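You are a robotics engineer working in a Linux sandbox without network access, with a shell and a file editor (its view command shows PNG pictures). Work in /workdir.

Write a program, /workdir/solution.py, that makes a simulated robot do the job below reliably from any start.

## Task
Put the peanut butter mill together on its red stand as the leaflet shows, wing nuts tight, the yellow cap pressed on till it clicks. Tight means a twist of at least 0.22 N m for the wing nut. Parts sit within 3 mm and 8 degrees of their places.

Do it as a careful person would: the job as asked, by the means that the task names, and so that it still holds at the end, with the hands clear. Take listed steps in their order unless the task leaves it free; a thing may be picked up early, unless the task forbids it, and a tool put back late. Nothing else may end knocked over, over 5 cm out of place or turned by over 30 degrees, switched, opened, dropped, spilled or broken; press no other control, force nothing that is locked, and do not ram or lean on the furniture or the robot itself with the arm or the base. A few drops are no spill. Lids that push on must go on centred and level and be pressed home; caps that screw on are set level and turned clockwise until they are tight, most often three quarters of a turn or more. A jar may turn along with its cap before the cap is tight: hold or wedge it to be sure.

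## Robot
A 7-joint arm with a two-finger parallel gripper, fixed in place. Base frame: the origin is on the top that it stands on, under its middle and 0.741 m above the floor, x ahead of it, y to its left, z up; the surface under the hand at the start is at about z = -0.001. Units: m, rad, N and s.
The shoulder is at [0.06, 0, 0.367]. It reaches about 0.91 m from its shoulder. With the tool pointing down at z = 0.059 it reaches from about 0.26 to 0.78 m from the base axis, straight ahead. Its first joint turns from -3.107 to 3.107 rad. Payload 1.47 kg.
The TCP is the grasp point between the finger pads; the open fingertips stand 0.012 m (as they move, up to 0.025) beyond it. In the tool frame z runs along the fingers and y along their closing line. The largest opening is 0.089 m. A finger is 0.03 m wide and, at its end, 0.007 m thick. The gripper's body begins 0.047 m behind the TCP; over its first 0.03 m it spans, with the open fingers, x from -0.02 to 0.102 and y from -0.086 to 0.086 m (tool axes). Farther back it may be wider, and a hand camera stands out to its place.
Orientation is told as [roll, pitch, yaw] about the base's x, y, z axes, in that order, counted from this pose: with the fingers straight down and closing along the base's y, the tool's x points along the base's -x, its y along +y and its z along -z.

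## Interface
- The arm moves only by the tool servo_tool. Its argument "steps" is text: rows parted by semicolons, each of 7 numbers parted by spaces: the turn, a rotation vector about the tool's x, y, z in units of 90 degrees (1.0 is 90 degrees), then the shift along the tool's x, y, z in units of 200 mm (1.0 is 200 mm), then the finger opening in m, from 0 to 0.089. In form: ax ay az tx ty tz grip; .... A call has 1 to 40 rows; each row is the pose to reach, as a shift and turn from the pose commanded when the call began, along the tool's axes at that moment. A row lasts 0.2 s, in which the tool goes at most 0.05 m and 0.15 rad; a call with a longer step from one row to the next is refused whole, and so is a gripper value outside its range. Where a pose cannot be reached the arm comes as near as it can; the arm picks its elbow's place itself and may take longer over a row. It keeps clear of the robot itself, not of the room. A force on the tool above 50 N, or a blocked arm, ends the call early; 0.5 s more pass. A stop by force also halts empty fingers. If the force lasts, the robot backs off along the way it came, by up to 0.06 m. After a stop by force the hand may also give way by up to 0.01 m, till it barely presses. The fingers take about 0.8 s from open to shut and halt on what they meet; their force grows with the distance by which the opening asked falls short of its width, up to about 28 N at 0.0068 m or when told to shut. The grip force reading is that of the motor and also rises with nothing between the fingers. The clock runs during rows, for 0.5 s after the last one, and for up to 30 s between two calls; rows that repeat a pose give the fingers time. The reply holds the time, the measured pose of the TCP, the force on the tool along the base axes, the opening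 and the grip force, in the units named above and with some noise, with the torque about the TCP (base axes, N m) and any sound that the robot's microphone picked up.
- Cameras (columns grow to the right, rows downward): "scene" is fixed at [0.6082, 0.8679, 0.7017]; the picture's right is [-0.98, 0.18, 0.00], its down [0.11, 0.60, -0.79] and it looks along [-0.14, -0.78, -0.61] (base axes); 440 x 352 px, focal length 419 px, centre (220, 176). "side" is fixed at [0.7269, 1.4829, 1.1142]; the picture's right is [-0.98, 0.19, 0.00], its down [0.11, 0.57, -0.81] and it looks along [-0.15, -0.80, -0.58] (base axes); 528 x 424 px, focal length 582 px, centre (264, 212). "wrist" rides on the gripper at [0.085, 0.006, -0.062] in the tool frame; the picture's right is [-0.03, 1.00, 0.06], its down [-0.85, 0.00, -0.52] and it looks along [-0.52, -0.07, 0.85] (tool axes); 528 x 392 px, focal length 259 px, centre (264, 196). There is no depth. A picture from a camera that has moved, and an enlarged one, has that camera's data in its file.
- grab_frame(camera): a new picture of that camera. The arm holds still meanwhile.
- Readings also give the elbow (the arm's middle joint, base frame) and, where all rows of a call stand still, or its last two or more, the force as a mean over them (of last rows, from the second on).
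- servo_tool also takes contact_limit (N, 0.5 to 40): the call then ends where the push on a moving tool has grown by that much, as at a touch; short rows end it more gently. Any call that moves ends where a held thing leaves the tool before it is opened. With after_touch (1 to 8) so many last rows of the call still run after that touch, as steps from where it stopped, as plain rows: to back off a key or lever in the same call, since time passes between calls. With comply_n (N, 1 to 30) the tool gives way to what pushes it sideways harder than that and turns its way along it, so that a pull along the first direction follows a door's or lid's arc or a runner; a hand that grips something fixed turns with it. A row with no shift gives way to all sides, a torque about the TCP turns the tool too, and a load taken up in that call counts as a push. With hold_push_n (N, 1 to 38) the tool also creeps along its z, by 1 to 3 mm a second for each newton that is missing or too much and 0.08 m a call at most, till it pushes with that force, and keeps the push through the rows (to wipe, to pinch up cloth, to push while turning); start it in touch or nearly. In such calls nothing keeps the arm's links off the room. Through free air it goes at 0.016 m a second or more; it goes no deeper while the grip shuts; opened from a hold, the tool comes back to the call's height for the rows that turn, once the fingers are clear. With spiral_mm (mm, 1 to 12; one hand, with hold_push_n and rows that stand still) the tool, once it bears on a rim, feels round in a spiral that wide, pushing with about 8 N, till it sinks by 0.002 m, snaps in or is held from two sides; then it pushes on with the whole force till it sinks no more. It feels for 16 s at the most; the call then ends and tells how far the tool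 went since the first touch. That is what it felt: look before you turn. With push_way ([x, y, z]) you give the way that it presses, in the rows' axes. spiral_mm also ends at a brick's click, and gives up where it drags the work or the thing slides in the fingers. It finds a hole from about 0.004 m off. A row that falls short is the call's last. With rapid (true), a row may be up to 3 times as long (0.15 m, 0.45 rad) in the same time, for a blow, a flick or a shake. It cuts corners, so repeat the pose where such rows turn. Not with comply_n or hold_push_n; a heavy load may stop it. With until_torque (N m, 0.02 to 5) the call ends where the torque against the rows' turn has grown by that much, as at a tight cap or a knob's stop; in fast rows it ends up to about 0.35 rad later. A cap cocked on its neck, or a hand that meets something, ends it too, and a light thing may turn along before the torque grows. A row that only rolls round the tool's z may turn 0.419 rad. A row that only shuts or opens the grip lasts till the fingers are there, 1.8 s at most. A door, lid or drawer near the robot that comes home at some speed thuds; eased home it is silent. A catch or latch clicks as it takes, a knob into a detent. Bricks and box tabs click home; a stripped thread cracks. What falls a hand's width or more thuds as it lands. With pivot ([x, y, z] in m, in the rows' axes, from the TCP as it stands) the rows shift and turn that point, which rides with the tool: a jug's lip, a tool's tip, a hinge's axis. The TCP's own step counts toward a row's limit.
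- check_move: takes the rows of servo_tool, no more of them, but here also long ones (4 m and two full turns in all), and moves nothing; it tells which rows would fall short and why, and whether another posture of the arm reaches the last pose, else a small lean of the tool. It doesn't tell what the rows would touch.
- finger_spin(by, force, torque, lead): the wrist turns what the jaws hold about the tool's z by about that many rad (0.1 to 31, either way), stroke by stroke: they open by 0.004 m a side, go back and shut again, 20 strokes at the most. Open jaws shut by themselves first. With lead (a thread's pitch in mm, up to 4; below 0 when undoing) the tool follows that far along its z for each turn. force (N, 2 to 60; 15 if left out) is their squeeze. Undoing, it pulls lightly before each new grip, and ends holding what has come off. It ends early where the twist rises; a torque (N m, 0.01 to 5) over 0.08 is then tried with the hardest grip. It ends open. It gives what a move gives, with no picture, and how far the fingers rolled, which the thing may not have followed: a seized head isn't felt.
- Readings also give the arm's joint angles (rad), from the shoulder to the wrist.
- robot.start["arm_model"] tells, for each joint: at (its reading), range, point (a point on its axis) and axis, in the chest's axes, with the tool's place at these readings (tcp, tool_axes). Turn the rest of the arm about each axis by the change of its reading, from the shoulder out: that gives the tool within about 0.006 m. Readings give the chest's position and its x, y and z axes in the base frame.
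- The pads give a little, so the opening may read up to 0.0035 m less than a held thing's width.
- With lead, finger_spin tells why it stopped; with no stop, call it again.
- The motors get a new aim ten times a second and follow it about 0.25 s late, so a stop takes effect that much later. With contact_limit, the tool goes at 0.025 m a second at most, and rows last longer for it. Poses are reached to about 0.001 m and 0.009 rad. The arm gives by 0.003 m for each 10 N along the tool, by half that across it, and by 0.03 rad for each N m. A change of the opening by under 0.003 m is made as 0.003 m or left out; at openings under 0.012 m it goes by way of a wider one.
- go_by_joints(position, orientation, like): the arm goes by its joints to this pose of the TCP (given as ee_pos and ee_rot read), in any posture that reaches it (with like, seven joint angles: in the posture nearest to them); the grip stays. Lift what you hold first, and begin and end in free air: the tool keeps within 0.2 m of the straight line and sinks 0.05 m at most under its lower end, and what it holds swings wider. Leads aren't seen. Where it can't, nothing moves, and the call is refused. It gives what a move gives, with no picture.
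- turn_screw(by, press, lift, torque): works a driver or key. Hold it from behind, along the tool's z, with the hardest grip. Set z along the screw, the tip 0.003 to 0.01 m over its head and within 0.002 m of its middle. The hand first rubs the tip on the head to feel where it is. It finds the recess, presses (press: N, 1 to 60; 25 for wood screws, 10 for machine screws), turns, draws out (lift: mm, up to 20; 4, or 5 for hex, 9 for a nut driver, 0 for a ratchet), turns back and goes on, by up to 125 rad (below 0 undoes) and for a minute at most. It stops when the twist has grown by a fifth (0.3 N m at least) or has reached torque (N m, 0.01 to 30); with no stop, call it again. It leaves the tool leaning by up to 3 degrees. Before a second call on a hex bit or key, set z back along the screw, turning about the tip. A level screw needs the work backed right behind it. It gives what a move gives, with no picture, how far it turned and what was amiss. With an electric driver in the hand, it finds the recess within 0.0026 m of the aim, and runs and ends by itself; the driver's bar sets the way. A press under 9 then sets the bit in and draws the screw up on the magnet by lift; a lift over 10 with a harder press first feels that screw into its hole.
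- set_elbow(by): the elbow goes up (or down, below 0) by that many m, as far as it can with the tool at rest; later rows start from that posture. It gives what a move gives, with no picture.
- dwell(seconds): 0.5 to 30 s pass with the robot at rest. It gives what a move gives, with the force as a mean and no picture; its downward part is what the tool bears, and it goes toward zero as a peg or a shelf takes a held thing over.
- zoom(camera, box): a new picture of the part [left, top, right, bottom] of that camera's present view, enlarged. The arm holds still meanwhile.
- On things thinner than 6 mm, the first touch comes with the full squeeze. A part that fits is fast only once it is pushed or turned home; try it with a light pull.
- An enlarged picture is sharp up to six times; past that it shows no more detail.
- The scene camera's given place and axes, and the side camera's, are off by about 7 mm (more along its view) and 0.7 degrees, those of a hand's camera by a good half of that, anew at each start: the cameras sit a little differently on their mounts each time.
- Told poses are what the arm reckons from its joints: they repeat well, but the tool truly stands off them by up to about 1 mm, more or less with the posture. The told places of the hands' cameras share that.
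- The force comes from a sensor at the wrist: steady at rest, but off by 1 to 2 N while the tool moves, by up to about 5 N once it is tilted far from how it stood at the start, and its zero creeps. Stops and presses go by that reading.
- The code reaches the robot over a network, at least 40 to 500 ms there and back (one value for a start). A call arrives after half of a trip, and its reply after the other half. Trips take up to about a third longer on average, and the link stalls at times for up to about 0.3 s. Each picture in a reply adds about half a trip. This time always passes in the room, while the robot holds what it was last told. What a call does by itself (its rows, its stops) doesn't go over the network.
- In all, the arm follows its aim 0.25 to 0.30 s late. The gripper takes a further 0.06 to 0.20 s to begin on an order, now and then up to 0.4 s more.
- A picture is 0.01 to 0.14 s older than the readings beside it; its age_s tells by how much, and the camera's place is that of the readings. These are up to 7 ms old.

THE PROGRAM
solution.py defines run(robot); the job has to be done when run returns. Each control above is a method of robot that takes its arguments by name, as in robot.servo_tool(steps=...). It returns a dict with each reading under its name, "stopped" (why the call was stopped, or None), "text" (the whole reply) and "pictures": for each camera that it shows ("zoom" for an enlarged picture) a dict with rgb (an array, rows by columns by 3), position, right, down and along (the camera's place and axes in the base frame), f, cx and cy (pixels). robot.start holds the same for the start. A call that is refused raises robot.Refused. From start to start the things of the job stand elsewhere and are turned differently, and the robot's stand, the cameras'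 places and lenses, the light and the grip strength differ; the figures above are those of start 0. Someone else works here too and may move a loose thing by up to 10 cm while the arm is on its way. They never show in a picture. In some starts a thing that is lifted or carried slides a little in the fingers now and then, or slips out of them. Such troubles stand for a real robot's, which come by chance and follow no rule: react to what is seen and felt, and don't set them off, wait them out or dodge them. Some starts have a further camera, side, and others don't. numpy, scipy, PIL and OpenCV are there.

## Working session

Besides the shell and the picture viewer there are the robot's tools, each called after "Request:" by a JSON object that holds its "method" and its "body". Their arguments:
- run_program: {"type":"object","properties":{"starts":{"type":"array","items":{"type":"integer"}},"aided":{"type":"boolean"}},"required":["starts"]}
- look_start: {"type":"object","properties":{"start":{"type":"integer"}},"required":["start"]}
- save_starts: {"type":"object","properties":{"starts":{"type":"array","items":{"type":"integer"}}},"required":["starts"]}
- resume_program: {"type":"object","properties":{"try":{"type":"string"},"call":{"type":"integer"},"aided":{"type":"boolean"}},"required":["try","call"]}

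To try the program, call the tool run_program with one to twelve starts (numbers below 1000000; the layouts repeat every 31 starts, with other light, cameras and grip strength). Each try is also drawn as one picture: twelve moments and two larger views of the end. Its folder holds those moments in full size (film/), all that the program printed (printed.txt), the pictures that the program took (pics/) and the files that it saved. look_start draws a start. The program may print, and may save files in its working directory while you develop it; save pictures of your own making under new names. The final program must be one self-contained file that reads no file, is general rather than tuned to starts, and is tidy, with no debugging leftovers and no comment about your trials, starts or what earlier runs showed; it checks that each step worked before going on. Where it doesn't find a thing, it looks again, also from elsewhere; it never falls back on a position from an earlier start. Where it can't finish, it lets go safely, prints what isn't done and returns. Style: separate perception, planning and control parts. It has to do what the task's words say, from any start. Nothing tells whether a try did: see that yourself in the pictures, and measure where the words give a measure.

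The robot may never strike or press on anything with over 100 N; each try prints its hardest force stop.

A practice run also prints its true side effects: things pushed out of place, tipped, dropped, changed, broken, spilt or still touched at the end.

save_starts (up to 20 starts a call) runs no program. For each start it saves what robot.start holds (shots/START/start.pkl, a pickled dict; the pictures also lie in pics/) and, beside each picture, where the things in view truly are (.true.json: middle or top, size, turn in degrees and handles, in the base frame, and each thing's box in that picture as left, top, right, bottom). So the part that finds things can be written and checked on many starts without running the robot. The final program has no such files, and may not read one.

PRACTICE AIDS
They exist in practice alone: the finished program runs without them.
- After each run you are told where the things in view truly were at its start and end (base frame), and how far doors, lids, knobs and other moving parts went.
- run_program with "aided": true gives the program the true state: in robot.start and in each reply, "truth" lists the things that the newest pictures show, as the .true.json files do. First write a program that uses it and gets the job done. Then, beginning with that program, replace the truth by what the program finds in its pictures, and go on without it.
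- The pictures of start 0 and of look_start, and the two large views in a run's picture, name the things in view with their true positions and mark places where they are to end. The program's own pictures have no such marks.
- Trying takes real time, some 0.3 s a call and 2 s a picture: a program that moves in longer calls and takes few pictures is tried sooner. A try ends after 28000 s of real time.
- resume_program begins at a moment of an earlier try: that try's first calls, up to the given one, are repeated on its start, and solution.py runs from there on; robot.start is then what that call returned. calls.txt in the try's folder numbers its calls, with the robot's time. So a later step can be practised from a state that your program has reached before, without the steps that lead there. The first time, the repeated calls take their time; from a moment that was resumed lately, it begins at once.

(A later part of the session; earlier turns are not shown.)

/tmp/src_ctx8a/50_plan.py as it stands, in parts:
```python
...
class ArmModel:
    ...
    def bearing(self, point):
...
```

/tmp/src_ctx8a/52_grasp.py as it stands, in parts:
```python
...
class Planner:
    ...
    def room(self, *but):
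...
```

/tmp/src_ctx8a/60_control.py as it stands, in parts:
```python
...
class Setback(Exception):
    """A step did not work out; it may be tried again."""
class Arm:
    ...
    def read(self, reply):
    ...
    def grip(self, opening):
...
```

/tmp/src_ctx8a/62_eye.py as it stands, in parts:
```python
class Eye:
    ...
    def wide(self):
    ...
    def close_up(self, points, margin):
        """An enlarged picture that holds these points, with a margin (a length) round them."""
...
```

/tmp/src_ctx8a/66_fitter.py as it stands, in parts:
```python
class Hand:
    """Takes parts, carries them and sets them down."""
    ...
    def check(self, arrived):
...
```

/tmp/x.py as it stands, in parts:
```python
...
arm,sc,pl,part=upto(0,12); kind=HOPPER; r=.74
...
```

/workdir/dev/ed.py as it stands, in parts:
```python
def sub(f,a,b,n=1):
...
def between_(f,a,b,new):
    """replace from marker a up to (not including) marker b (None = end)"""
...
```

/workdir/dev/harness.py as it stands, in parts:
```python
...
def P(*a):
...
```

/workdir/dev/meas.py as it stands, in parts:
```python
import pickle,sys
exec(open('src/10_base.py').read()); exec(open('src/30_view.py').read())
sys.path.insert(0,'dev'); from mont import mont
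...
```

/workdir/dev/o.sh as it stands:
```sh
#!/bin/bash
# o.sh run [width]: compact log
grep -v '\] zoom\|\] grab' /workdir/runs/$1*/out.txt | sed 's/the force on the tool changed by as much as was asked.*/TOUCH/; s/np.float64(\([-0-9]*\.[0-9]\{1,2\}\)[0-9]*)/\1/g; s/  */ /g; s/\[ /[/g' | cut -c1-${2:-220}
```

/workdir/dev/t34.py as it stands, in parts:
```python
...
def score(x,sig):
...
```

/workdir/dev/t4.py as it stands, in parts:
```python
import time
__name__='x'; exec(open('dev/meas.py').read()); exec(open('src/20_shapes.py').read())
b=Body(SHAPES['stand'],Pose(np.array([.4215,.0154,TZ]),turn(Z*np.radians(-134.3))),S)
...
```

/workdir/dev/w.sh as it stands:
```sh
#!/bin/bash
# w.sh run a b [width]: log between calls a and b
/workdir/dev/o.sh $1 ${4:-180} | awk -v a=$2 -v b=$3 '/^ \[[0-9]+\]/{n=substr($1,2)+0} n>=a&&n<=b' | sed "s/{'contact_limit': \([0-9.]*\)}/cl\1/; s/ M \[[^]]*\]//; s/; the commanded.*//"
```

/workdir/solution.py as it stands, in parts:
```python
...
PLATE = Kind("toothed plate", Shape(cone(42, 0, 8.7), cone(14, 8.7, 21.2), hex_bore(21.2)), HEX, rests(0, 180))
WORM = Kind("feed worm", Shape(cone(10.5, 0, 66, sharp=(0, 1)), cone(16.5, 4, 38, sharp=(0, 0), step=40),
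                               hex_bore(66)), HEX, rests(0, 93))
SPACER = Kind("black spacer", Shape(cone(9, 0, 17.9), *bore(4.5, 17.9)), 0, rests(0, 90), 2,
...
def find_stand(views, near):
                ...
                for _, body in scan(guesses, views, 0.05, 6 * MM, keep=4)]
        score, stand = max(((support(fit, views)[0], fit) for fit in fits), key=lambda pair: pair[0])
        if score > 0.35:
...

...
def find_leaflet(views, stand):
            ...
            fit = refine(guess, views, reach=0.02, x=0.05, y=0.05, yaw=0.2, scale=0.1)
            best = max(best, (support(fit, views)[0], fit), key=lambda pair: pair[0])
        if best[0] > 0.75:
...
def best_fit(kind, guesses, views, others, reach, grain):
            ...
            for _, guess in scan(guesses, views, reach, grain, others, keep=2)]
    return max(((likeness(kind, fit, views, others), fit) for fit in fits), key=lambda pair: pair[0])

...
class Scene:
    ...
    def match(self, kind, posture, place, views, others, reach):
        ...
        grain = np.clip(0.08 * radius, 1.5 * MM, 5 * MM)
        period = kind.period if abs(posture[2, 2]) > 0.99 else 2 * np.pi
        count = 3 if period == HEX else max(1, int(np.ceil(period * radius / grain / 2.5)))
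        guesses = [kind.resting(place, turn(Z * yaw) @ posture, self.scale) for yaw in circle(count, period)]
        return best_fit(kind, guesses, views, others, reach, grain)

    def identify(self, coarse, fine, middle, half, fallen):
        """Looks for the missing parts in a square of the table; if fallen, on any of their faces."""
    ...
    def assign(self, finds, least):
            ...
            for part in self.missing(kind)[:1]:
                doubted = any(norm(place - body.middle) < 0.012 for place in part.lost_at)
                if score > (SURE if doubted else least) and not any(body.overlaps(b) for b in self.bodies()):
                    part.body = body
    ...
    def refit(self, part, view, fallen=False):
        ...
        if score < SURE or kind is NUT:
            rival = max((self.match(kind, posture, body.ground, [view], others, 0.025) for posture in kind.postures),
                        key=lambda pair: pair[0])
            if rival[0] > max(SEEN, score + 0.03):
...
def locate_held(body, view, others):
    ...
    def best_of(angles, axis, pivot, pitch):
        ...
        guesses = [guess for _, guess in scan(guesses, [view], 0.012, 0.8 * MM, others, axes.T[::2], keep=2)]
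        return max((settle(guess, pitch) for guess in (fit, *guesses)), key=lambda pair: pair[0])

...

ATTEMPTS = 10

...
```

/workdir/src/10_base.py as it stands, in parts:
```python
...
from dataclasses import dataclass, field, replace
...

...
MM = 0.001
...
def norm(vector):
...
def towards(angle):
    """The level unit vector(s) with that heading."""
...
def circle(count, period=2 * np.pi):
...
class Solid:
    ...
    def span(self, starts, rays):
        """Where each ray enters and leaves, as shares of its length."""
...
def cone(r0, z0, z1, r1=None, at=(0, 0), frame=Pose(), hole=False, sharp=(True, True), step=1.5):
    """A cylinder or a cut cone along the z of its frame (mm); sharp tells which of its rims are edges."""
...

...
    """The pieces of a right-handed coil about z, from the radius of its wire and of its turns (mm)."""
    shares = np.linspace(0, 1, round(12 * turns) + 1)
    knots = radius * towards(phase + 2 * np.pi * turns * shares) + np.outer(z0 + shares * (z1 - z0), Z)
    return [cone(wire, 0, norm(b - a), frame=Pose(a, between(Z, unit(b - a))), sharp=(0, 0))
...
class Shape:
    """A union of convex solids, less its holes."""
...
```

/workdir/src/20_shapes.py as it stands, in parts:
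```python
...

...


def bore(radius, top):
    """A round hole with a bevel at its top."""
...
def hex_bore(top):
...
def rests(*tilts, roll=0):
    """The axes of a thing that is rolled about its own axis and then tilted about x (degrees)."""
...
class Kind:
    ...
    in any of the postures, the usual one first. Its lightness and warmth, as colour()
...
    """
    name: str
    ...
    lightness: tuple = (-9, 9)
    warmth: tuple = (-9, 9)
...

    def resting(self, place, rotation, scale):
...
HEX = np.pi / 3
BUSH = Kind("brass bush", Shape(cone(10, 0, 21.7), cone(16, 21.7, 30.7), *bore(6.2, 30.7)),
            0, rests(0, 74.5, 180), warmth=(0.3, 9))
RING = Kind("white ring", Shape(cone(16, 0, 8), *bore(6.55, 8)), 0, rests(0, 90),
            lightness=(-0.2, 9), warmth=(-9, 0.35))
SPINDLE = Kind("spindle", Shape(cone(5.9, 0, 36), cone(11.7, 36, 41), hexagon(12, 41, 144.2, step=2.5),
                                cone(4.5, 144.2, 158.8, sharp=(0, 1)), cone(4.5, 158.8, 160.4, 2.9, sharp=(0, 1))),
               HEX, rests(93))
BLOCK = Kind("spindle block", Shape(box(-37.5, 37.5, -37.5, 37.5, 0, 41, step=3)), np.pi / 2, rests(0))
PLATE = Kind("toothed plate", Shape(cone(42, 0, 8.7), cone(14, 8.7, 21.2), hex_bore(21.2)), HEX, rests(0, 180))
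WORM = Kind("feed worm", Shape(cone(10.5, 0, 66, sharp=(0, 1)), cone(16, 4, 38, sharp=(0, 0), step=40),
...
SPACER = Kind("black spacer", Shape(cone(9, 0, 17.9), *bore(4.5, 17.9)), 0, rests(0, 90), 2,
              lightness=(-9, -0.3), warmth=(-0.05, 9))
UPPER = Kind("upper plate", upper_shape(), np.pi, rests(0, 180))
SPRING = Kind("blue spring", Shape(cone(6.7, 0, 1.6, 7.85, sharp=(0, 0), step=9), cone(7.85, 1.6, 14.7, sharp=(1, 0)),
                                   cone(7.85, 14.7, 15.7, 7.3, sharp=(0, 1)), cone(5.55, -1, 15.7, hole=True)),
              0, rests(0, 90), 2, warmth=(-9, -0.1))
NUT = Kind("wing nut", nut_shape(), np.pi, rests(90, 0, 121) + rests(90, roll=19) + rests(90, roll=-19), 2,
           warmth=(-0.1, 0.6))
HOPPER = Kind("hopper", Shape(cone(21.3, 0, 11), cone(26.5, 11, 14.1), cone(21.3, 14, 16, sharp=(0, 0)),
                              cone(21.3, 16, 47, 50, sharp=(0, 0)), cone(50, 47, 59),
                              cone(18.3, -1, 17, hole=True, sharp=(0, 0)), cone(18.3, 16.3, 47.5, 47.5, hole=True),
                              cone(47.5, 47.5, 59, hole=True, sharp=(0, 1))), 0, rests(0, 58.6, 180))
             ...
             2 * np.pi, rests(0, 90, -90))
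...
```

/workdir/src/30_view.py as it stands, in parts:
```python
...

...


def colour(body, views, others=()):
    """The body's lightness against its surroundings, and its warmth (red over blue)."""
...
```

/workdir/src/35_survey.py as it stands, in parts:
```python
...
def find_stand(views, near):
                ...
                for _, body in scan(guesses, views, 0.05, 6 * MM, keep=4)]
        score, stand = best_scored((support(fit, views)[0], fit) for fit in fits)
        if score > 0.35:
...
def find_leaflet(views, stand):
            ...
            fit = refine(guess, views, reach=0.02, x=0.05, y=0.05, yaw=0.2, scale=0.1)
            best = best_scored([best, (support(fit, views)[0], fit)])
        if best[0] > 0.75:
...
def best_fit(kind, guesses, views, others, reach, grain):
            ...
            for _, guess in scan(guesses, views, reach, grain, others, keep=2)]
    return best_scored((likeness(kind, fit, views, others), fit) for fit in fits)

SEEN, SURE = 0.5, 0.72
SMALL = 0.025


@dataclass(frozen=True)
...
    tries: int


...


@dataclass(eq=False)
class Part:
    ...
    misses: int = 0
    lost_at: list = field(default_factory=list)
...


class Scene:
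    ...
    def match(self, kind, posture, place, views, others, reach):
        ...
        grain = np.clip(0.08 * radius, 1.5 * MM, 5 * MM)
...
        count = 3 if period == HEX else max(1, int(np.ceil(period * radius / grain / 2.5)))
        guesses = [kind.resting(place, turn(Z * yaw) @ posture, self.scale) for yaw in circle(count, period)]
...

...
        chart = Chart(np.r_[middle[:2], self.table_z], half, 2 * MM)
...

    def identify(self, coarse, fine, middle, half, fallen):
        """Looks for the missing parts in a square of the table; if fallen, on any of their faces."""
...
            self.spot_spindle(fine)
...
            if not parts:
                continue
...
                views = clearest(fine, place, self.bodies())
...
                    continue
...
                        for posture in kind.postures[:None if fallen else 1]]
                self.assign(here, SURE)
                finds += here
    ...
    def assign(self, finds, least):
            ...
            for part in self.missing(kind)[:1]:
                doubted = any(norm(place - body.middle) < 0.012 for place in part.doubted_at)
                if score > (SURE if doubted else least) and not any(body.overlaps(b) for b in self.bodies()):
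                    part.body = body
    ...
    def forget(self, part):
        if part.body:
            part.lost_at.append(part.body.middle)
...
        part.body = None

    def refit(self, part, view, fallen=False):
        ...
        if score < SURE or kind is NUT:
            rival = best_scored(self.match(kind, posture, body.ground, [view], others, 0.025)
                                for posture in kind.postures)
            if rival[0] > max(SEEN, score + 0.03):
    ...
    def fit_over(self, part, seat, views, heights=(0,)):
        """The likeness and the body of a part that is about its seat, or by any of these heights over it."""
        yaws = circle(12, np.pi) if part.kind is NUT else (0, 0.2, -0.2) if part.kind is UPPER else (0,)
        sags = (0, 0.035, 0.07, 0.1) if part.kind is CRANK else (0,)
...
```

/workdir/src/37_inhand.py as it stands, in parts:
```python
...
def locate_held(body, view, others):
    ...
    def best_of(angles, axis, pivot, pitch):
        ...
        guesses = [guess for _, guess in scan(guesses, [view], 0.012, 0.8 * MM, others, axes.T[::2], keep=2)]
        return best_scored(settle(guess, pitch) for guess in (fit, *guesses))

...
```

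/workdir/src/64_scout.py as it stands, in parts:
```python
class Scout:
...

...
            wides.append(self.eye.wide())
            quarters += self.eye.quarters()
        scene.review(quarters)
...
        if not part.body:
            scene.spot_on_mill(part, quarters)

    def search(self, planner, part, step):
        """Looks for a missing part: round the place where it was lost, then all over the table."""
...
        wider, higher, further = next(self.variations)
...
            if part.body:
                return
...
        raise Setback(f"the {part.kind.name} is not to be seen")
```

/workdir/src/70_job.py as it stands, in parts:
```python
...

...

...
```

```bash
cd /workdir && cat > /tmp/e.py <<'EOF'
exec(open('dev/ed.py').read())
f='src/10_base.py'
sub(f,'def coil(wire, radius, z0, z1, turns):','def coil(wire, radius, z0, z1, turns, phase):')
sub(f,'towards(2 * np.pi * turns * shares)','towards(phase + 2 * np.pi * turns * shares)')
f='src/20_shapes.py'
sub(f,'''    gives them, lie within the given bounds.
''','''    gives them, lie within the given bounds. If it has side looks, it looks like one of those
    shapes while it lies on its side.
''')
sub(f,'''    warmth: tuple = (-9, 9)
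''','''    warmth: tuple = (-9, 9)
    side_looks: tuple = ()
''')
sub(f,'''cone(16.5, 4, 38, sharp=(0, 0), step=40),
                               hex_bore(66)), HEX, rests(0, 93))''','''cone(16, 4, 38, sharp=(0, 0), step=40),
                               hex_bore(66)), HEX, rests(0, 93), side_looks=tuple(map(worm_shape, circle(6))))''')
sub(f,'''def bore(radius, top):''','''def worm_shape(phase):
    return Shape(cone(10.5, 0, 66), *coil(4.5, 11.8, 4.2, 38.6, 2.5, phase), cone(6.7, 0, 66, hole=True))


def bore(radius, top):''')
f='src/35_survey.py'
sub(f,'''        period = kind.period if abs(posture[2, 2]) > 0.99 else 2 * np.pi
''','''        period, looks = (kind.period, ()) if abs(posture[2, 2]) > 0.99 else (2 * np.pi, kind.side_looks)
''')
sub(f,'''        return best_fit(kind, guesses, views, others, reach, grain)

    def identify''','''        return best_scored(best_fit(kind, [replace(guess, shape=shape) for guess in guesses], views, others, reach, grain)
                           for shape in looks or [kind.shape])

    def suspects(self, group, views, middle, half):
        """The places in a square of the table where something of the group's size lies, the clearest first."""
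        chart = Chart(np.r_[middle[:2], self.table_z], half, 2 * MM)
        return TableMap(views, chart, self.corners, self.bodies()).spots(group.patch)

    def identify''')
between_(f,'''        chart = Chart(np.r_[middle[:2], self.table_z], half, 2 * MM)
        for kinds, radius''','''                self.assign(here, SURE)''','''        for group in GROUPS:
            self.spot_spindle(fine)
            parts, finds = self.missing(*group.kinds), []
            if not parts:
                continue
            for place in itertools.islice(self.suspects(group, coarse, middle, half), group.tries + 2 * len(parts)):
                views = clearest(fine, place, self.bodies())
                if not views or not self.missing(*group.kinds) or self.is_taken(place):
                    continue
                here = [(*self.match(kind, posture, place, views, self.bodies(), group.reach), kind)
                        for kind in group.kinds if self.missing(kind)
                        for posture in kind.postures[:None if fallen else 1]]
''')
sub(f,'''SMALL = 0.025

''','''SMALL = 0.025


@dataclass(frozen=True)
class Group:
    """Kinds that show on the table as a patch of about that radius, within reach of their middles."""
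    kinds: tuple
    patch: float
    reach: float
    tries: int


GROUPS = (Group((UPPER, HOPPER, PLATE, BLOCK), 0.045, 0.04, 6),
          Group((CRANK, SPINDLE), 0.022, 0.075, 12),
          Group((WORM, BUSH, RING, NUT, CAP, SPACER, SPRING), 0.013, 0.018, 14))

''')
sub(f,'''    lost_at: list = field(default_factory=list)
''','''    lost_at: list = field(default_factory=list)
    doubted_at: list = field(default_factory=list)
''')
sub(f,'for place in part.lost_at)\n                if score','for place in part.doubted_at)\n                if score')
sub(f,'''            part.lost_at.append(part.body.middle)
''','''            part.lost_at.append(part.body.middle)
            part.doubted_at.append(part.body.middle)
''')
sub(f,'max(((support(fit, views)[0], fit) for fit in fits), key=lambda pair: pair[0])','best_scored((support(fit, views)[0], fit) for fit in fits)')
sub(f,'max(best, (support(fit, views)[0], fit), key=lambda pair: pair[0])','best_scored([best, (support(fit, views)[0], fit)])')
sub(f,'max(((likeness(kind, fit, views, others), fit) for fit in fits), key=lambda pair: pair[0])','best_scored((likeness(kind, fit, views, others), fit) for fit in fits)')
sub(f,'''max((self.match(kind, posture, body.ground, [view], others, 0.025) for posture in kind.postures),
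                        key=lambda pair: pair[0])''','''best_scored(self.match(kind, posture, body.ground, [view], others, 0.025)
                                for posture in kind.postures)''')
sub('src/37_inhand.py','max((settle(guess, pitch) for guess in (fit, *guesses)), key=lambda pair: pair[0])','best_scored(settle(guess, pitch) for guess in (fit, *guesses))')
sub('src/30_view.py','''def colour(body''','''def best_scored(pairs):
    """The (score, body) pair with the highest score."""
    return max(pairs, key=lambda pair: pair[0])


def colour(body''')
between_('src/64_scout.py', '    def search(self, planner, part, step):', None, '''    def comb(self, planner, part, step, place, half, radius, height, angles):
        """Goes round a place twice: to pick out where the part may be in that square, and to look there closely."""
        scene, model, seat = planner.scene, self.arm.model, planner.seat(step)
        middle = model.shoulder + np.clip(model.span(place), 0.3, 0.6) * towards(model.bearing(place))
        lap = partial(self.circle, np.r_[middle[:2], scene.table_z], radius, height, angles, planner.room())
        wides, quarters, close_ups, seat_views = [], [], [], []
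        for _ in lap():
            wides.append(self.eye.wide())
            quarters += self.eye.quarters()
        scene.review(quarters)
        group = next(group for group in GROUPS if part.kind in group.kinds)
        suspects = list(itertools.islice(scene.suspects(group, wides, place, half), 3))
        for _ in lap():
            close_ups += [self.eye.close_up(suspect, seat.radius + group.reach) for suspect in suspects]
            if any(norm((lost - seat.middle)[:2]) < 0.07 for lost in part.lost_at):
                seat_views.append(self.eye.close_up(np.vstack([seat.skin, seat.skin + step.rise * Z]), 0.02))
        scene.spot_threaded(part, seat, step.rise * seat.scale, seat_views)
        scene.identify(wides, close_ups + quarters, place, half, fallen=True)
        if not part.body:
            scene.spot_on_mill(part, quarters)

    def search(self, planner, part, step):
        """Looks for a missing part: round the place where it was lost, then all over the table."""
        rounds = [(place, 0.25, 0.1, 0.4, (-2.1, 0, 2.1)) for place in part.lost_at[-1:]]
        rounds += [(planner.scene.stand.pose.p, 0.65, 0.25, 0.5, (-2.7, -1.8, -0.9, 0, 0.9, 1.8, 2.7))]
        wider, higher, further = next(self.variations)
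        for place, half, radius, height, angles in rounds:
            self.comb(planner, part, step, place, half, wider * radius, higher * height, np.add(angles, further))
            if part.body:
                return
        part.doubted_at.clear()
        raise Setback(f"the {part.kind.name} is not to be seen")


''')
sub('src/10_base.py','from functools import cached_property, lru_cache','from functools import cached_property, lru_cache, partial')
sub('src/70_job.py','ATTEMPTS = 10','ATTEMPTS = 15')
EOF
python3 /tmp/e.py; dev/w.sh 032_start81 335 356 | cut -c1-170;  echo; dev/w.sh 032_start81 394 404 | cut -c1-200; echo; dev/w.sh 032_start81 496 506 | cut -c1-170
```

```text
 [335] go_by t551 [592.3 131.6 94.9] F [0.5 0.3 -0.4] w 52.0 0.1 
refit True [0.4 -0.2 0. ] [-0. -0.3 -0.2] [0.86 1. ] d[0.5 1. 0.2] yaw -7.0 tilt 90
take [l-0.00 y-110 c0.0 > l1.57 y83 c0.0 =0.5] w38
 [337] servo t553 [592.3 131.4 49.6] F [0.5 0.1 0.2] w 52.0 0.0 
 [338] servo t555 cl5 [591.6 132. 24.6] F [0.2 0.4 0.2] w 52.0 0.0 
 [339] servo t556 [591.5 132. 24.7] F [0.2 0.3 0.5] w 35.6 27.0 
 [340] servo t558 [591.2 132.2 94.4] F [0.3 0.4 -0.5] w 36.0 26.7 
 [341] go_by t559 [621.3 80.7 154.3] F [0.4 0.2 -0.6] w 36.0 26.6 
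 [342] go_by t561 [664.9 101.9 245.9] F [0.2 0.4 -0.4] w 36.0 26.8 
 [343] go_by t562 [665.5 100.2 284.5] F [0.3 0.2 -0.1] w 35.6 26.9 
 [344] go_by t566 [565.1 21.8 235.2] F [0.5 0.4 -0.3] w 35.6 27.5 
 [345] go_by t568 [711.7 -3.4 276.3] F [0.5 0.4 -0.3] w 35.6 26.8 
 [346] go_by t570 [595.1 -69.2 316.6] F [0.7 0.4 -0.3] w 35.6 26.6 
 [347] go_by t571 [595.3 -69.2 216.7] F [0.8 0.8 0.1] w 35.6 27.3 
 [348] servo t573 [594.8 -68.7 156.9] F [0.7 0.3 -0.2] w 35.6 26.9 
inhand True [-10.6 0.2 -0.7] [-0.3 22.6 1.6] [0.88 1. ] d[0.3 -0.2 0.7] yaw 167.0 tilt 22
PRINT Setback: the wing nut has tipped between the fingers.
 [350] servo t574 cl20 [594.7 -68.4 166.5] F [0.7 0.7 -0.4] w 35.6 26.9 
 [351] go_by t576 [535.3 -60.5 330. ] F [0.9 0.4 -0.4] w 35.6 27.4 
 [352] go_by t578 [478.7 34.3 215.1] F [0.8 0.4 -0.4] w 35.6 26.9 
 [353] go_by t580 [484.4 67.4 157.8] F [0.4 0.3 -0.3] w 35.6 27.2 
 [354] go_by t582 [508.4 112.2 134. ] F [0.5 0.6 -0.1] w 35.6 27.2 
 [355] go_by t583 [518.9 114.9 105.5] F [0.6 0.6 -0.2] w 0.0 22.2 stopped: the held thing left the tool
PRINT Setback: the wing nut slipped out of the fingers.
===== 11 wing nut call 355
SEARCH
 [356] servo t585 [518.7 114.9 105.3] F [0.5 0.5 -0.1] w 88.4 0.0 

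 [394] servo t645 [599.3 -71.9 220.5] F [0.4 0.8 -0.7] w 42.8 0.1 
seated True [0.5 -1.3 0. ] [-0. 0. 7.2] [0.82 1. ] d[-0.2 -0.2 0.4] yaw 2.0 tilt 0
 [396] servo t647 [599.6 -72.1 220.7] F [0.6 0.7 -0.4] w 14.0 0.1 
 [397] go_by t648 [605.5 -51.6 254.7] F [0.8 0.7 -0.5] w 14.0 0.0 
 [398] go_by t650 [660.4 -52.1 288.8] F [0.6 0.1 -0.2] w 14.0 0.0 
 [399] go_by t651 [599.6 -52.9 228.5] F [0.5 0. -0.2] w 14.0 0.1 
seated True [-0.3 2.1 0. ] [-0. 0. 15.4] [0.54 0.97] d[-0.7 1.1 0.4] yaw 2.0 tilt 0
 [401] servo t655 cl6 [600.2 -49.9 164.4] F [0.1 0.4 -0.6] w 14.0 0.0 stopped in row 6: TOUCH
PRINT Setback: the arm did not get through.
 [402] servo t657 cl20 [599.9 -50.3 184.7] F [0.4 0.3 -0.7] w 14.0 0.0 
===== 11 wing nut call 402
 [403] go_by t658 [599.5 -50.1 228.1] F [0.3 0.4 -0.4] w 14.0 0.2 
seated True [-0.1 -0. 0. ] [0. 0. 161.7] [0.86 0.96] d[-0.4 -1. 0.4] yaw 5.0 tilt 0

 [496] go_by t848 [487.7 -221.9 196.2] F [0.3 0.6 -0.2] w 37.2 0.2 
 [497] go_by t849 [488.5 -222.1 96.1] F [0.2 0.7 -0.4] w 37.2 0.1 
refit True [-0.4 0.8 0. ] [0. 0. 0.] [0.84 1. ] d[0.3 -0. 0.6] yaw 52.0 tilt 0
take [l0.00 y-2 c0.0 > l0.00 y6 c0.0 =0.4] w22.9
 [499] servo t850 [488.2 -221.4 51.1] F [0.5 0.7 -0.1] w 37.2 0.0 
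 [500] servo t852 cl5 [487.7 -221.1 26.1] F [0.4 0.7 0. ] w 37.2 0.2 
 [501] servo t854 [487.7 -221.1 26. ] F [0.5 0.9 -0.2] w 0.0 20.7 
 [502] servo t855 [487.7 -221.1 26. ] F [0.3 0.9 -0.1] w 38.0 0.1 
 [503] servo t856 [486.9 -220.7 96.4] F [0.3 0.8 -0.7] w 38.0 0.0 
PRINT Setback: the yellow cap is not between the fingers.
===== 14 yellow cap call 503
 [504] servo t858 [487.4 -220.9 96.5] F [0.4 0.9 -0.6] w 38.0 0.0 
refit False [0. 0. 0.] [0. 0. 0.] [0.05 1. ] d[-47.7 -64. 0.6] yaw 54.0 tilt 0
PRINT Setback: the yellow cap is not where it was.
===== 14 yellow cap call 505
SEARCH
 [506] servo t859 [487.4 -220.9 96.5] F [0.4 0.8 -0.7] w 88.4 0.2 
```

```bash
cd /workdir && sed -i 's/yaws = circle(12, np.pi) if part.kind is NUT/yaws = circle(24, np.pi) if part.kind is NUT/' src/35_survey.py && grep -n 'def comb\|ATTEMPTS =' src/*.py && cat > dev/e18.py <<'EOF'
# fault injection: every part is let fall once, at the end of its first lift
_spy = spy
def spy(robot, job):
    _spy(robot, job)
    seen = set(); real = Hand.take
    def take(s, part, plan):
        real(s, part, plan)
        if id(part.kind) not in seen:
            seen.add(id(part.kind)); P('INJECT drop')
            s.arm.grip(s.arm.width + 6 * MM); s.arm.grip(0); s.check(True)
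    Hand.take = take
EOF
dev/build.sh dev/ck.py dev/e13.py dev/e18.py; python3 - <<'EOF'
import time; t=time.time(); exec(open('/workdir/dev/off.py').read()); print(time.time()-t)
EOF
```

```text
src/64_scout.py:87:    def comb(self, planner, part, step, place, half, radius, height, angles):
src/70_job.py:5:ATTEMPTS = 15
2535 solution.py
0.7355079650878906
```

Request:
{"method": "run_program", "body": {"starts": [82,83,84,85], "aided": true}}

```text
start 82: the program ran to its end; ended at 1327 s after 1281 calls; force stops 0; side effects: pm block tipped; pm spindle was dropped, not set down; picture: runs/033_start82/film.png
truly, at the start (base frame, m): brass bush middle [0.56, -0.273, 0.007], turned -79.0 degrees; white thrust ring middle [0.346, -0.091, -0.004], turned -14.0 degrees; mill spindle middle [0.664, -0.176, 0.073], turned -39.0 degrees; toothed grinding plate middle [0.833, -0.164, 0.002], turned -37.0 degrees; feed worm middle [0.621, -0.256, 0.023], turned 159.0 degrees; red upper plate middle [0.209, -0.272, 0.004], turned 168.0 degrees; black spacer middle [0.673, -0.311, 0.001], turned 13.0 degrees; blue spring middle [0.109, -0.313, 0.0], turned -17.0 degrees; black spacer middle [0.409, -0.03, 0.001], turned -85.0 degrees; blue spring middle [0.212, -0.123, 0.0], turned 156.0 degrees; steel hopper middle [0.699, -0.506, 0.02], turned 125.0 degrees; mill crank middle [0.207, -0.354, 0.02], turned -160.0 degrees; wing nut middle [0.373, -0.401, 0.0], turned -116.0 degrees; wing nut middle [0.518, -0.329, 0.0], turned -30.0 degrees; yellow end cap middle [0.403, -0.129, 0.0], turned 117.0 degrees; spindle block middle [0.664, -0.176, 0.011], turned -176.0 degrees
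truly, at the end (base frame, m): brass bush middle [0.417, -0.23, 0.049], turned -74.0 degrees; white thrust ring middle [0.417, -0.23, 0.067], turned -28.0 degrees; mill spindle middle [0.528, -0.189, 0.016], turned -86.0 degrees; toothed grinding plate middle [0.833, -0.164, 0.002], turned -37.0 degrees; feed worm middle [0.621, -0.256, 0.023], turned 159.0 degrees; red upper plate middle [0.209, -0.272, 0.004], turned 168.0 degrees; black spacer middle [0.673, -0.311, 0.001], turned 13.0 degrees; blue spring middle [0.109, -0.313, 0.0], turned -17.0 degrees; black spacer middle [0.409, -0.03, 0.001], turned -85.0 degrees; blue spring middle [0.212, -0.123, 0.0], turned 156.0 degrees; steel hopper middle [0.699, -0.506, 0.02], turned 125.0 degrees; mill crank middle [0.207, -0.354, 0.02], turned -160.0 degrees; wing nut middle [0.41, -0.409, 0.0], turned -88.0 degrees; wing nut middle [0.518, -0.329, 0.0], turned -30.0 degrees; yellow end cap middle [0.403, -0.129, 0.0], turned 117.0 degrees; leaflet middle [0.407, -0.594, 0.117], turned -173.0 degrees
[72] Setback: the brass bush slipped out of the fingers.
[131] Setback: the white ring slipped out of the fingers.
[185] Setback: the spindle slipped out of the fingers.
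[286] Setback: the spindle is not to be seen.
[376] Setback: the spindle is not to be seen.
[473] Setback: the spindle is not to be seen.
[573] Setback: the spindle is not to be seen.
[663] Setback: there is no way to take the spindle.
[750] Setback: the spindle is not to be seen.
[850] Setback: the spindle is not to be seen.
[870] Setback: there is no way to take the spindle.
[957] Setback: the spindle is not to be seen.
[1057] Setback: the spindle is not to be seen.
[1077] Setback: there is no way to take the spindle.
[1164] Setback: the spindle is not to be seen.
[1204] Setback: the wing nut slipped out of the fingers.
[1204] Setback: there is no way to take the spindle.
[1206] Not done: spindle, toothed plate, feed worm, black spacer, black spacer, upper plate, blue spring, blue spring, wing nut, wing nut, hopper, crank, yellow cap
[1206] calls 1206 real 1311 cpu 231 sim 1326.9

start 83: the program ran to its end; ended at 2034 s after 1296 calls; force stops 0; side effects: none; picture: runs/033_start83/film.png
truly, at the start (base frame, m): brass bush middle [0.358, 0.274, 0.011], turned -124.0 degrees; white thrust ring middle [0.614, -0.071, 0.0], turned 173.0 degrees; mill spindle middle [0.519, 0.222, 0.078], turned -149.0 degrees; toothed grinding plate middle [0.381, -0.042, 0.006], turned -176.0 degrees; feed worm middle [0.662, 0.282, 0.028], turned -123.0 degrees; red upper plate middle [0.353, 0.129, 0.008], turned 126.0 degrees; black spacer middle [0.316, -0.035, 0.005], turned 18.0 degrees; blue spring middle [0.285, 0.113, 0.004], turned 90.0 degrees; black spacer middle [0.382, -0.193, 0.005], turned -27.0 degrees; blue spring middle [0.445, -0.143, 0.004], turned 26.0 degrees; steel hopper middle [0.772, 0.369, 0.024], turned -103.0 degrees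; mill crank middle [0.457, -0.221, 0.025], turned 46.0 degrees; wing nut middle [0.574, 0.332, 0.004], turned 118.0 degrees; wing nut middle [0.826, 0.141, 0.004], turned 0.0 degrees; yellow end cap middle [0.258, -0.229, 0.004], turned 37.0 degrees
truly, at the end (base frame, m): brass bush middle [0.507, 0.059, 0.053], turned -147.0 degrees; white thrust ring middle [0.508, 0.059, 0.072], turned 161.0 degrees; mill spindle middle [0.507, 0.058, 0.118], turned -135.0 degrees; toothed grinding plate middle [0.508, 0.058, 0.091], turned 165.0 degrees; feed worm middle [0.508, 0.058, 0.132], turned -135.0 degrees; red upper plate middle [0.508, 0.059, 0.103], turned 44.0 degrees; black spacer middle [0.458, 0.011, 0.082], turned -88.0 degrees; blue spring middle [0.558, 0.107, 0.107], turned 2.0 degrees; black spacer middle [0.558, 0.107, 0.082], turned 123.0 degrees; blue spring middle [0.458, 0.011, 0.107], turned 39.0 degrees; steel hopper middle [0.508, 0.059, 0.133], turned -131.0 degrees; mill crank middle [0.471, 0.021, 0.19], turned -135.0 degrees; wing nut middle [0.558, 0.106, 0.125], turned -121.0 degrees; wing nut middle [0.458, 0.011, 0.125], turned 127.0 degrees; yellow end cap middle [0.507, 0.057, 0.193], turned 80.0 degrees; spindle block middle [0.518, 0.22, 0.016], turned -113.0 degrees
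[65] Setback: the brass bush slipped out of the fingers.
[123] Setback: the white ring slipped out of the fingers.
[181] Setback: the spindle slipped out of the fingers.
[241] Setback: the toothed plate slipped out of the fingers.
[300] Setback: the feed worm slipped out of the fingers.
[343] Setback: the feed worm does not keep still.
[355] Setback: the feed worm does not keep still.
[357] Setback: the feed worm is not where it was.
[509] Setback: the black spacer slipped out of the fingers.
[576] Setback: the upper plate slipped out of the fingers.
[636] Setback: the blue spring slipped out of the fingers.
[712] Setback: the wing nut slipped out of the fingers.
[959] Setback: the hopper slipped out of the fingers.
[1014] Setback: the hopper is not between the fingers.
[1021] Setback: the hopper is not between the fingers.
[1060] Setback: the hopper is not between the fingers.
[1067] Setback: the hopper is not between the fingers.
[1126] Setback: the crank slipped out of the fingers.
[1184] Setback: the yellow cap slipped out of the fingers.
[1296] The mill is put together.
[1296] calls 1296 real 2100 cpu 303 sim 2034.0

start 84: the program ran to its end; ended at 2290 s after 1648 calls; force stops 0; side effects: pm block tipped; pm hopper was dropped, not set down; picture: runs/033_start84/film.png
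truly, at the start (base frame, m): brass bush middle [0.414, 0.195, 0.011], turned 132.0 degrees; white thrust ring middle [0.691, 0.126, 0.0], turned 58.0 degrees; mill spindle middle [0.713, 0.344, 0.079], turned 158.0 degrees; toothed grinding plate middle [0.642, 0.478, 0.006], turned 164.0 degrees; feed worm middle [0.847, 0.289, 0.028], turned 40.0 degrees; red upper plate middle [0.309, 0.242, 0.009], turned -131.0 degrees; black spacer middle [0.498, 0.344, 0.005], turned -48.0 degrees; blue spring middle [0.566, 0.299, 0.004], turned -16.0 degrees; black spacer middle [0.507, -0.029, 0.005], turned -84.0 degrees; steel hopper middle [0.833, 0.193, 0.025], turned -35.0 degrees; mill crank middle [0.663, 0.006, 0.025], turned 49.0 degrees; wing nut middle [0.441, -0.124, 0.005], turned 40.0 degrees; wing nut middle [0.349, -0.105, 0.005], turned 40.0 degrees; yellow end cap middle [0.639, 0.275, 0.004], turned 119.0 degrees
truly, at the end (base frame, m): brass bush middle [0.532, 0.138, 0.054], turned 111.0 degrees; white thrust ring middle [0.532, 0.139, 0.073], turned 87.0 degrees; mill spindle middle [0.532, 0.139, 0.119], turned -66.0 degrees; toothed grinding plate middle [0.532, 0.139, 0.092], turned 171.0 degrees; feed worm middle [0.916, 0.253, 0.011], turned -163.0 degrees; red upper plate middle [0.296, 0.271, 0.009], turned -130.0 degrees; black spacer middle [0.498, 0.344, 0.005], turned -48.0 degrees; blue spring middle [0.566, 0.299, 0.004], turned -16.0 degrees; black spacer middle [0.507, -0.029, 0.005], turned -84.0 degrees; steel hopper middle [0.828, 0.187, 0.028], turned 14.0 degrees; mill crank middle [0.663, 0.006, 0.025], turned 49.0 degrees; wing nut middle [0.441, -0.124, 0.005], turned 40.0 degrees; wing nut middle [0.349, -0.105, 0.005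], turned 40.0 degrees; yellow end cap middle [0.639, 0.275, 0.004], turned 119.0 degrees
[66] Setback: the brass bush slipped out of the fingers.
[125] Setback: the white ring slipped out of the fingers.
[183] Setback: the spindle slipped out of the fingers.
[223] Setback: the hopper slipped out of the fingers.
[223] Setback: there is no way to take the spindle.
[300] Setback: the toothed plate slipped out of the fingers.
[395] Setback: the toothed plate does not go down to its seat.
[472] Setback: the toothed plate does not go down to its seat.
[489] Setback: the toothed plate slipped out of the fingers.
[589] Setback: the toothed plate does not go down to its seat.
[591] Setback: the toothed plate slipped out of the fingers.
[631] Setback: the upper plate slipped out of the fingers.
[631] Setback: there is no way to take the toothed plate.
[735] Setback: the feed worm slipped out of the fingers.
[766] Setback: there is no way to take the feed worm.
[866] Setback: the feed worm is not to be seen.
[896] Setback: there is no way to take the feed worm.
[996] Setback: the feed worm is not to be seen.
[1026] Setback: there is no way to take the feed worm.
[1126] Setback: the feed worm is not to be seen.
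[1156] Setback: there is no way to take the feed worm.
[1256] Setback: the feed worm is not to be seen.
[1286] Setback: there is no way to take the feed worm.
[1386] Setback: the feed worm is not to be seen.
[1416] Setback: there is no way to take the feed worm.
[1516] Setback: the feed worm is not to be seen.
[1546] Setback: there is no way to take the feed worm.
[1646] Setback: the feed worm is not to be seen.
[1647] Not done: feed worm, black spacer, black spacer, upper plate, blue spring, blue spring, wing nut, wing nut, hopper, crank, yellow cap
[1647] calls 1647 real 3265 cpu 1259 sim 2289.4

start 85: the program ran to its end; ended at 1878 s after 1392 calls; force stops 0; side effects: none; picture: runs/033_start85/film.png
truly, at the start (base frame, m): brass bush middle [0.221, 0.654, 0.011], turned -109.0 degrees; white thrust ring middle [0.429, 0.426, 0.0], turned 107.0 degrees; mill spindle middle [0.251, 0.464, 0.077], turned 155.0 degrees; toothed grinding plate middle [0.134, 0.269, 0.006], turned -97.0 degrees; feed worm middle [0.415, 0.299, 0.028], turned 58.0 degrees; red upper plate middle [0.333, 0.089, 0.009], turned -95.0 degrees; black spacer middle [0.179, 0.167, 0.005], turned -23.0 degrees; blue spring middle [0.461, 0.512, 0.004], turned -111.0 degrees; black spacer middle [0.482, 0.235, 0.005], turned -27.0 degrees; blue spring middle [0.335, 0.546, 0.004], turned 8.0 degrees; steel hopper middle [0.53, 0.605, 0.024], turned 14.0 degrees; mill crank middle [0.451, -0.007, 0.025], turned 92.0 degrees; wing nut middle [0.418, 0.238, 0.004], turned 124.0 degrees; wing nut middle [0.191, 0.336, 0.004], turned -60.0 degrees; yellow end cap middle [0.176, 0.117, 0.004], turned 133.0 degrees; spindle block middle [0.251, 0.464, 0.016],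 turned -98.0 degrees
truly, at the end (base frame, m): brass bush middle [0.306, 0.311, 0.053], turned -170.0 degrees; white thrust ring middle [0.307, 0.31, 0.071], turned 85.0 degrees; mill spindle middle [0.307, 0.31, 0.117], turned 148.0 degrees; toothed grinding plate middle [0.307, 0.31, 0.09], turned 153.0 degrees; feed worm middle [0.307, 0.31, 0.131], turned 89.0 degrees; red upper plate middle [0.306, 0.311, 0.102], turned 89.0 degrees; black spacer middle [0.305, 0.243, 0.081], turned -100.0 degrees; blue spring middle [0.308, 0.379, 0.106], turned -109.0 degrees; black spacer middle [0.307, 0.379, 0.081], turned 4.0 degrees; blue spring middle [0.305, 0.243, 0.106], turned -9.0 degrees; steel hopper middle [0.306, 0.311, 0.132], turned 1.0 degrees; mill crank middle [0.306, 0.259, 0.188], turned -91.0 degrees; wing nut middle [0.304, 0.243, 0.124], turned 131.0 degrees; wing nut middle [0.308, 0.379, 0.124], turned -36.0 degrees; yellow end cap middle [0.307, 0.309, 0.191], turned -23.0 degrees; spindle block middle [0.251, 0.463, 0.016], turned -98.0 degrees
[65] Setback: the brass bush slipped out of the fingers.
[140] Setback: the white ring slipped out of the fingers.
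[200] Setback: the spindle slipped out of the fingers.
[261] Setback: the toothed plate slipped out of the fingers.
[342] Setback: the feed worm slipped out of the fingers.
[396] Setback: the feed worm did not stay where it was put.
[549] Setback: the black spacer slipped out of the fingers.
[630] Setback: the upper plate slipped out of the fingers.
[693] Setback: the blue spring slipped out of the fingers.
[770] Setback: the wing nut slipped out of the fingers.
[817] Setback: the arm did not get through.
[843] Setback: the arm did not get through.
[1105] Setback: the hopper slipped out of the fingers.
[1170] Setback: the crank slipped out of the fingers.
[1221] Setback: the crank is not seen in its seat.
[1282] Setback: the yellow cap slipped out of the fingers.
[1345] The mill is put together.
[1345] calls 1345 real 2173 cpu 303 sim 1878.1
```

```bash
cd /workdir && dev/w.sh 033_start84 300 400 | grep -v 'go_by\|servo' | cut -c1-150 | head -32; echo; dev/w.sh 033_start84 640 730 | grep -v 'go_by\|servo' | cut -c1-150 | head -30
```

```text
PRINT Setback: the toothed plate slipped out of the fingers.
===== 3 toothed plate call 300
SEARCH
found [643.2 493.4 6.1] 0.0 d[-0.2 0.6 -0.1] yaw 164.0 tilt 0
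MISSING spindle block
refit True [0. 0.2 0. ] [0. 0. 0.5] [0.9 0.84] d[-0.2 0.3 -0.1] yaw 164.0 tilt 0
take [l0.67 y49 c0.0 > l0.67 y-41 c0.3 =1.3] w28
inhand True [-0.2 -0.1 0. ] [-0. 0. -0.1] [0.8 0.8] d[0.2 0.7 0.1] yaw 50.0 tilt 0
host [-0.2 0.2 0. ] [0.75 0.2 ]
gap 101.2 [0.2 0.2] d[-0.5 0.4 0.6] yaw 51.0 tilt 0
inhand True [-0.2 -0.1 0. ] [0. -0. -0.3] [0.78 0.8 ] d[-0.7 0.7 0.5] yaw 51.0 tilt 0
gap 100.5 [0.1 0.3] d[-0.4 0.3 1.3] yaw 51.0 tilt 0
gap 100.4 [0.1 0.6] d[-0.4 -0. 1.4] yaw 55.0 tilt 0
gap 100.6 [0.2 0.7] d[-0.5 -0.1 1.2] yaw 47.0 tilt 0
gap 100.5 [0.1 0.4] d[-0.3 0.2 1.3] yaw 51.0 tilt 0
gap 100.7 [0.3 0.6] d[-0.5 0. 1.1] yaw 51.0 tilt 0
inhand True [0.5 0.2 0. ] [-0. 0. -0.1] [0.8 0.8] d[0.6 0.3 1.4] yaw 51.0 tilt 0
gap 100.6 [0.3 0.7] d[0.4 -0.1 1.2] yaw 51.0 tilt 0
gap 100.4 [-0.1 0.5] d[-0.2 0.1 1.4] yaw 51.0 tilt 0
gap 100.7 [-0.3 0.1] d[-0. 0.5 1.1] yaw 51.0 tilt 0
gap 100.9 [0.1 0.6] d[-0.4 -0. 0.9] yaw 51.0 tilt 0
gap 100.7 [-0.2 0.5] d[-0.1 0.1 1.1] yaw 51.0 tilt 0
inhand True [-0. 0.1 0. ] [-0. 0. 1.3] [0.77 0.8 ] d[-0.2 0.7 1.3] yaw 51.0 tilt 0
gap 100.6 [0.3 0.3] d[0.4 0.3 1.2] yaw 50.0 tilt 0
gap 100.8 [-0.2 0.2] d[-0.1 0.4 1. ] yaw 50.0 tilt 0
gap 100.6 [0.1 0.3] d[0.6 0.3 1.2] yaw 50.0 tilt 0
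gap 100.8 [-0.2 0.5] d[-0.1 0.1 1. ] yaw 50.0 tilt 0
gap 100.6 [-0.3 0.9] d[0. 0.7 1.2] yaw 50.0 tilt 0
PRINT Setback: the toothed plate does not go down to its seat.
inhand True [0.1 -0.1 0. ] [0. 0. -0.2] [0.8 0.8] d[0.7 0.7 1.1] yaw 33.0 tilt 0

found [378.7 200.1 6.1] 0.0 d[0.3 -0.1 -0.1] yaw 142.0 tilt 0
refit True [-0.1 -0.2 0. ] [0. 0. -1.5] [0.87 0.82] d[0.4 0.1 -0.1] yaw 142.0 tilt 0
take [l0.67 y-10 c0.8 > l0.67 y34 c0.2 =1.9] w28
inhand True [-0.1 -0.1 -4.5] [-0. -0. -2.9] [0.82 0.82] d[-0. 0.6 0.2] yaw 167.0 tilt 1
host [0.5 1. 0. ] [0.79 0.31]
gap 101.6 [0.3 0.1] d[0.1 0.3 0.2] yaw 170.0 tilt 1
inhand True [0.2 -0.3 0. ] [-0. -0. -0.4] [0.84 0.82] d[0.1 1. 0.2] yaw 170.0 tilt 1
gap 100.5 [-0.2 -0.1] d[0.5 0.4 0.3] yaw 170.0 tilt 1
gap 100.4 [-0.1 0.3] d[0.5 0.1 0.4] yaw 175.0 tilt 1
gap 100.5 [-0.3 -0.1] d[-0.3 0.4 1.3] yaw 167.0 tilt 1
gap 100.4 [0. 0.4] d[0.3 1. 0.4] yaw 171.0 tilt 1
gap 100.6 [0.3 -0.1] d[0. 0.5 0.2] yaw 171.0 tilt 1
inhand True [-0.5 0.1 0. ] [-0. 0. -0.5] [0.84 0.81] d[-0.3 0.9 0.5] yaw 171.0 tilt 1
gap 100.5 [0.2 0.1] d[-0.9 0.2 0.3] yaw 171.0 tilt 1
gap 100.5 [0.2 0.1] d[0.2 0.3 0.3] yaw 171.0 tilt 1
gap 100.5 [0.4 0.2] d[-0.1 0.1 0.3] yaw 171.0 tilt 1
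gap 100.5 [0.3 -0.3] d[0.1 0.7 0.3] yaw 171.0 tilt 1
gap 100.4 [0.1 0.1] d[-0.7 0.3 0.4] yaw 171.0 tilt 1
inhand True [0.3 -0. 0. ] [0. -0. 0.1] [0.85 0.81] d[-0.4 0.4 1. ] yaw 171.0 tilt 1
gap 100.4 [-0.1 0.2] d[0.5 0.1 0.4] yaw 171.0 tilt 1
gap 100.4 [-0.3 0.5] d[-0.3 0.8 0.4] yaw 171.0 tilt 1
gap 100.3 [-0.2 0.2] d[-0.4 1.1 0.5] yaw 171.0 tilt 1
gap -0.3 [-0. 0.1] d[-0.6 0.2 1.1] yaw 171.0 tilt 1
seated True [1. 0.9 0. ] [-0. 0. 0.9] [0.9 0.85] d[0.5 1.3 0.8] yaw 171.0 tilt 0
===== 4 feed worm call 725
 [726] dwell t977 {'seconds': 0.5} [530.8 136.4 312.4] F [-0.4 0.6 1.4] w 33.7 0.0 
refit True [-0.2 0.1 0. ] [0. 0. 2.3] [0.95 1. ] d[-0.5 0.5 0.2] yaw 40.0 tilt 0
take [l0.80 y-24 c0.2 > l0.80 y-11 c0.8 =1.5] w21
```

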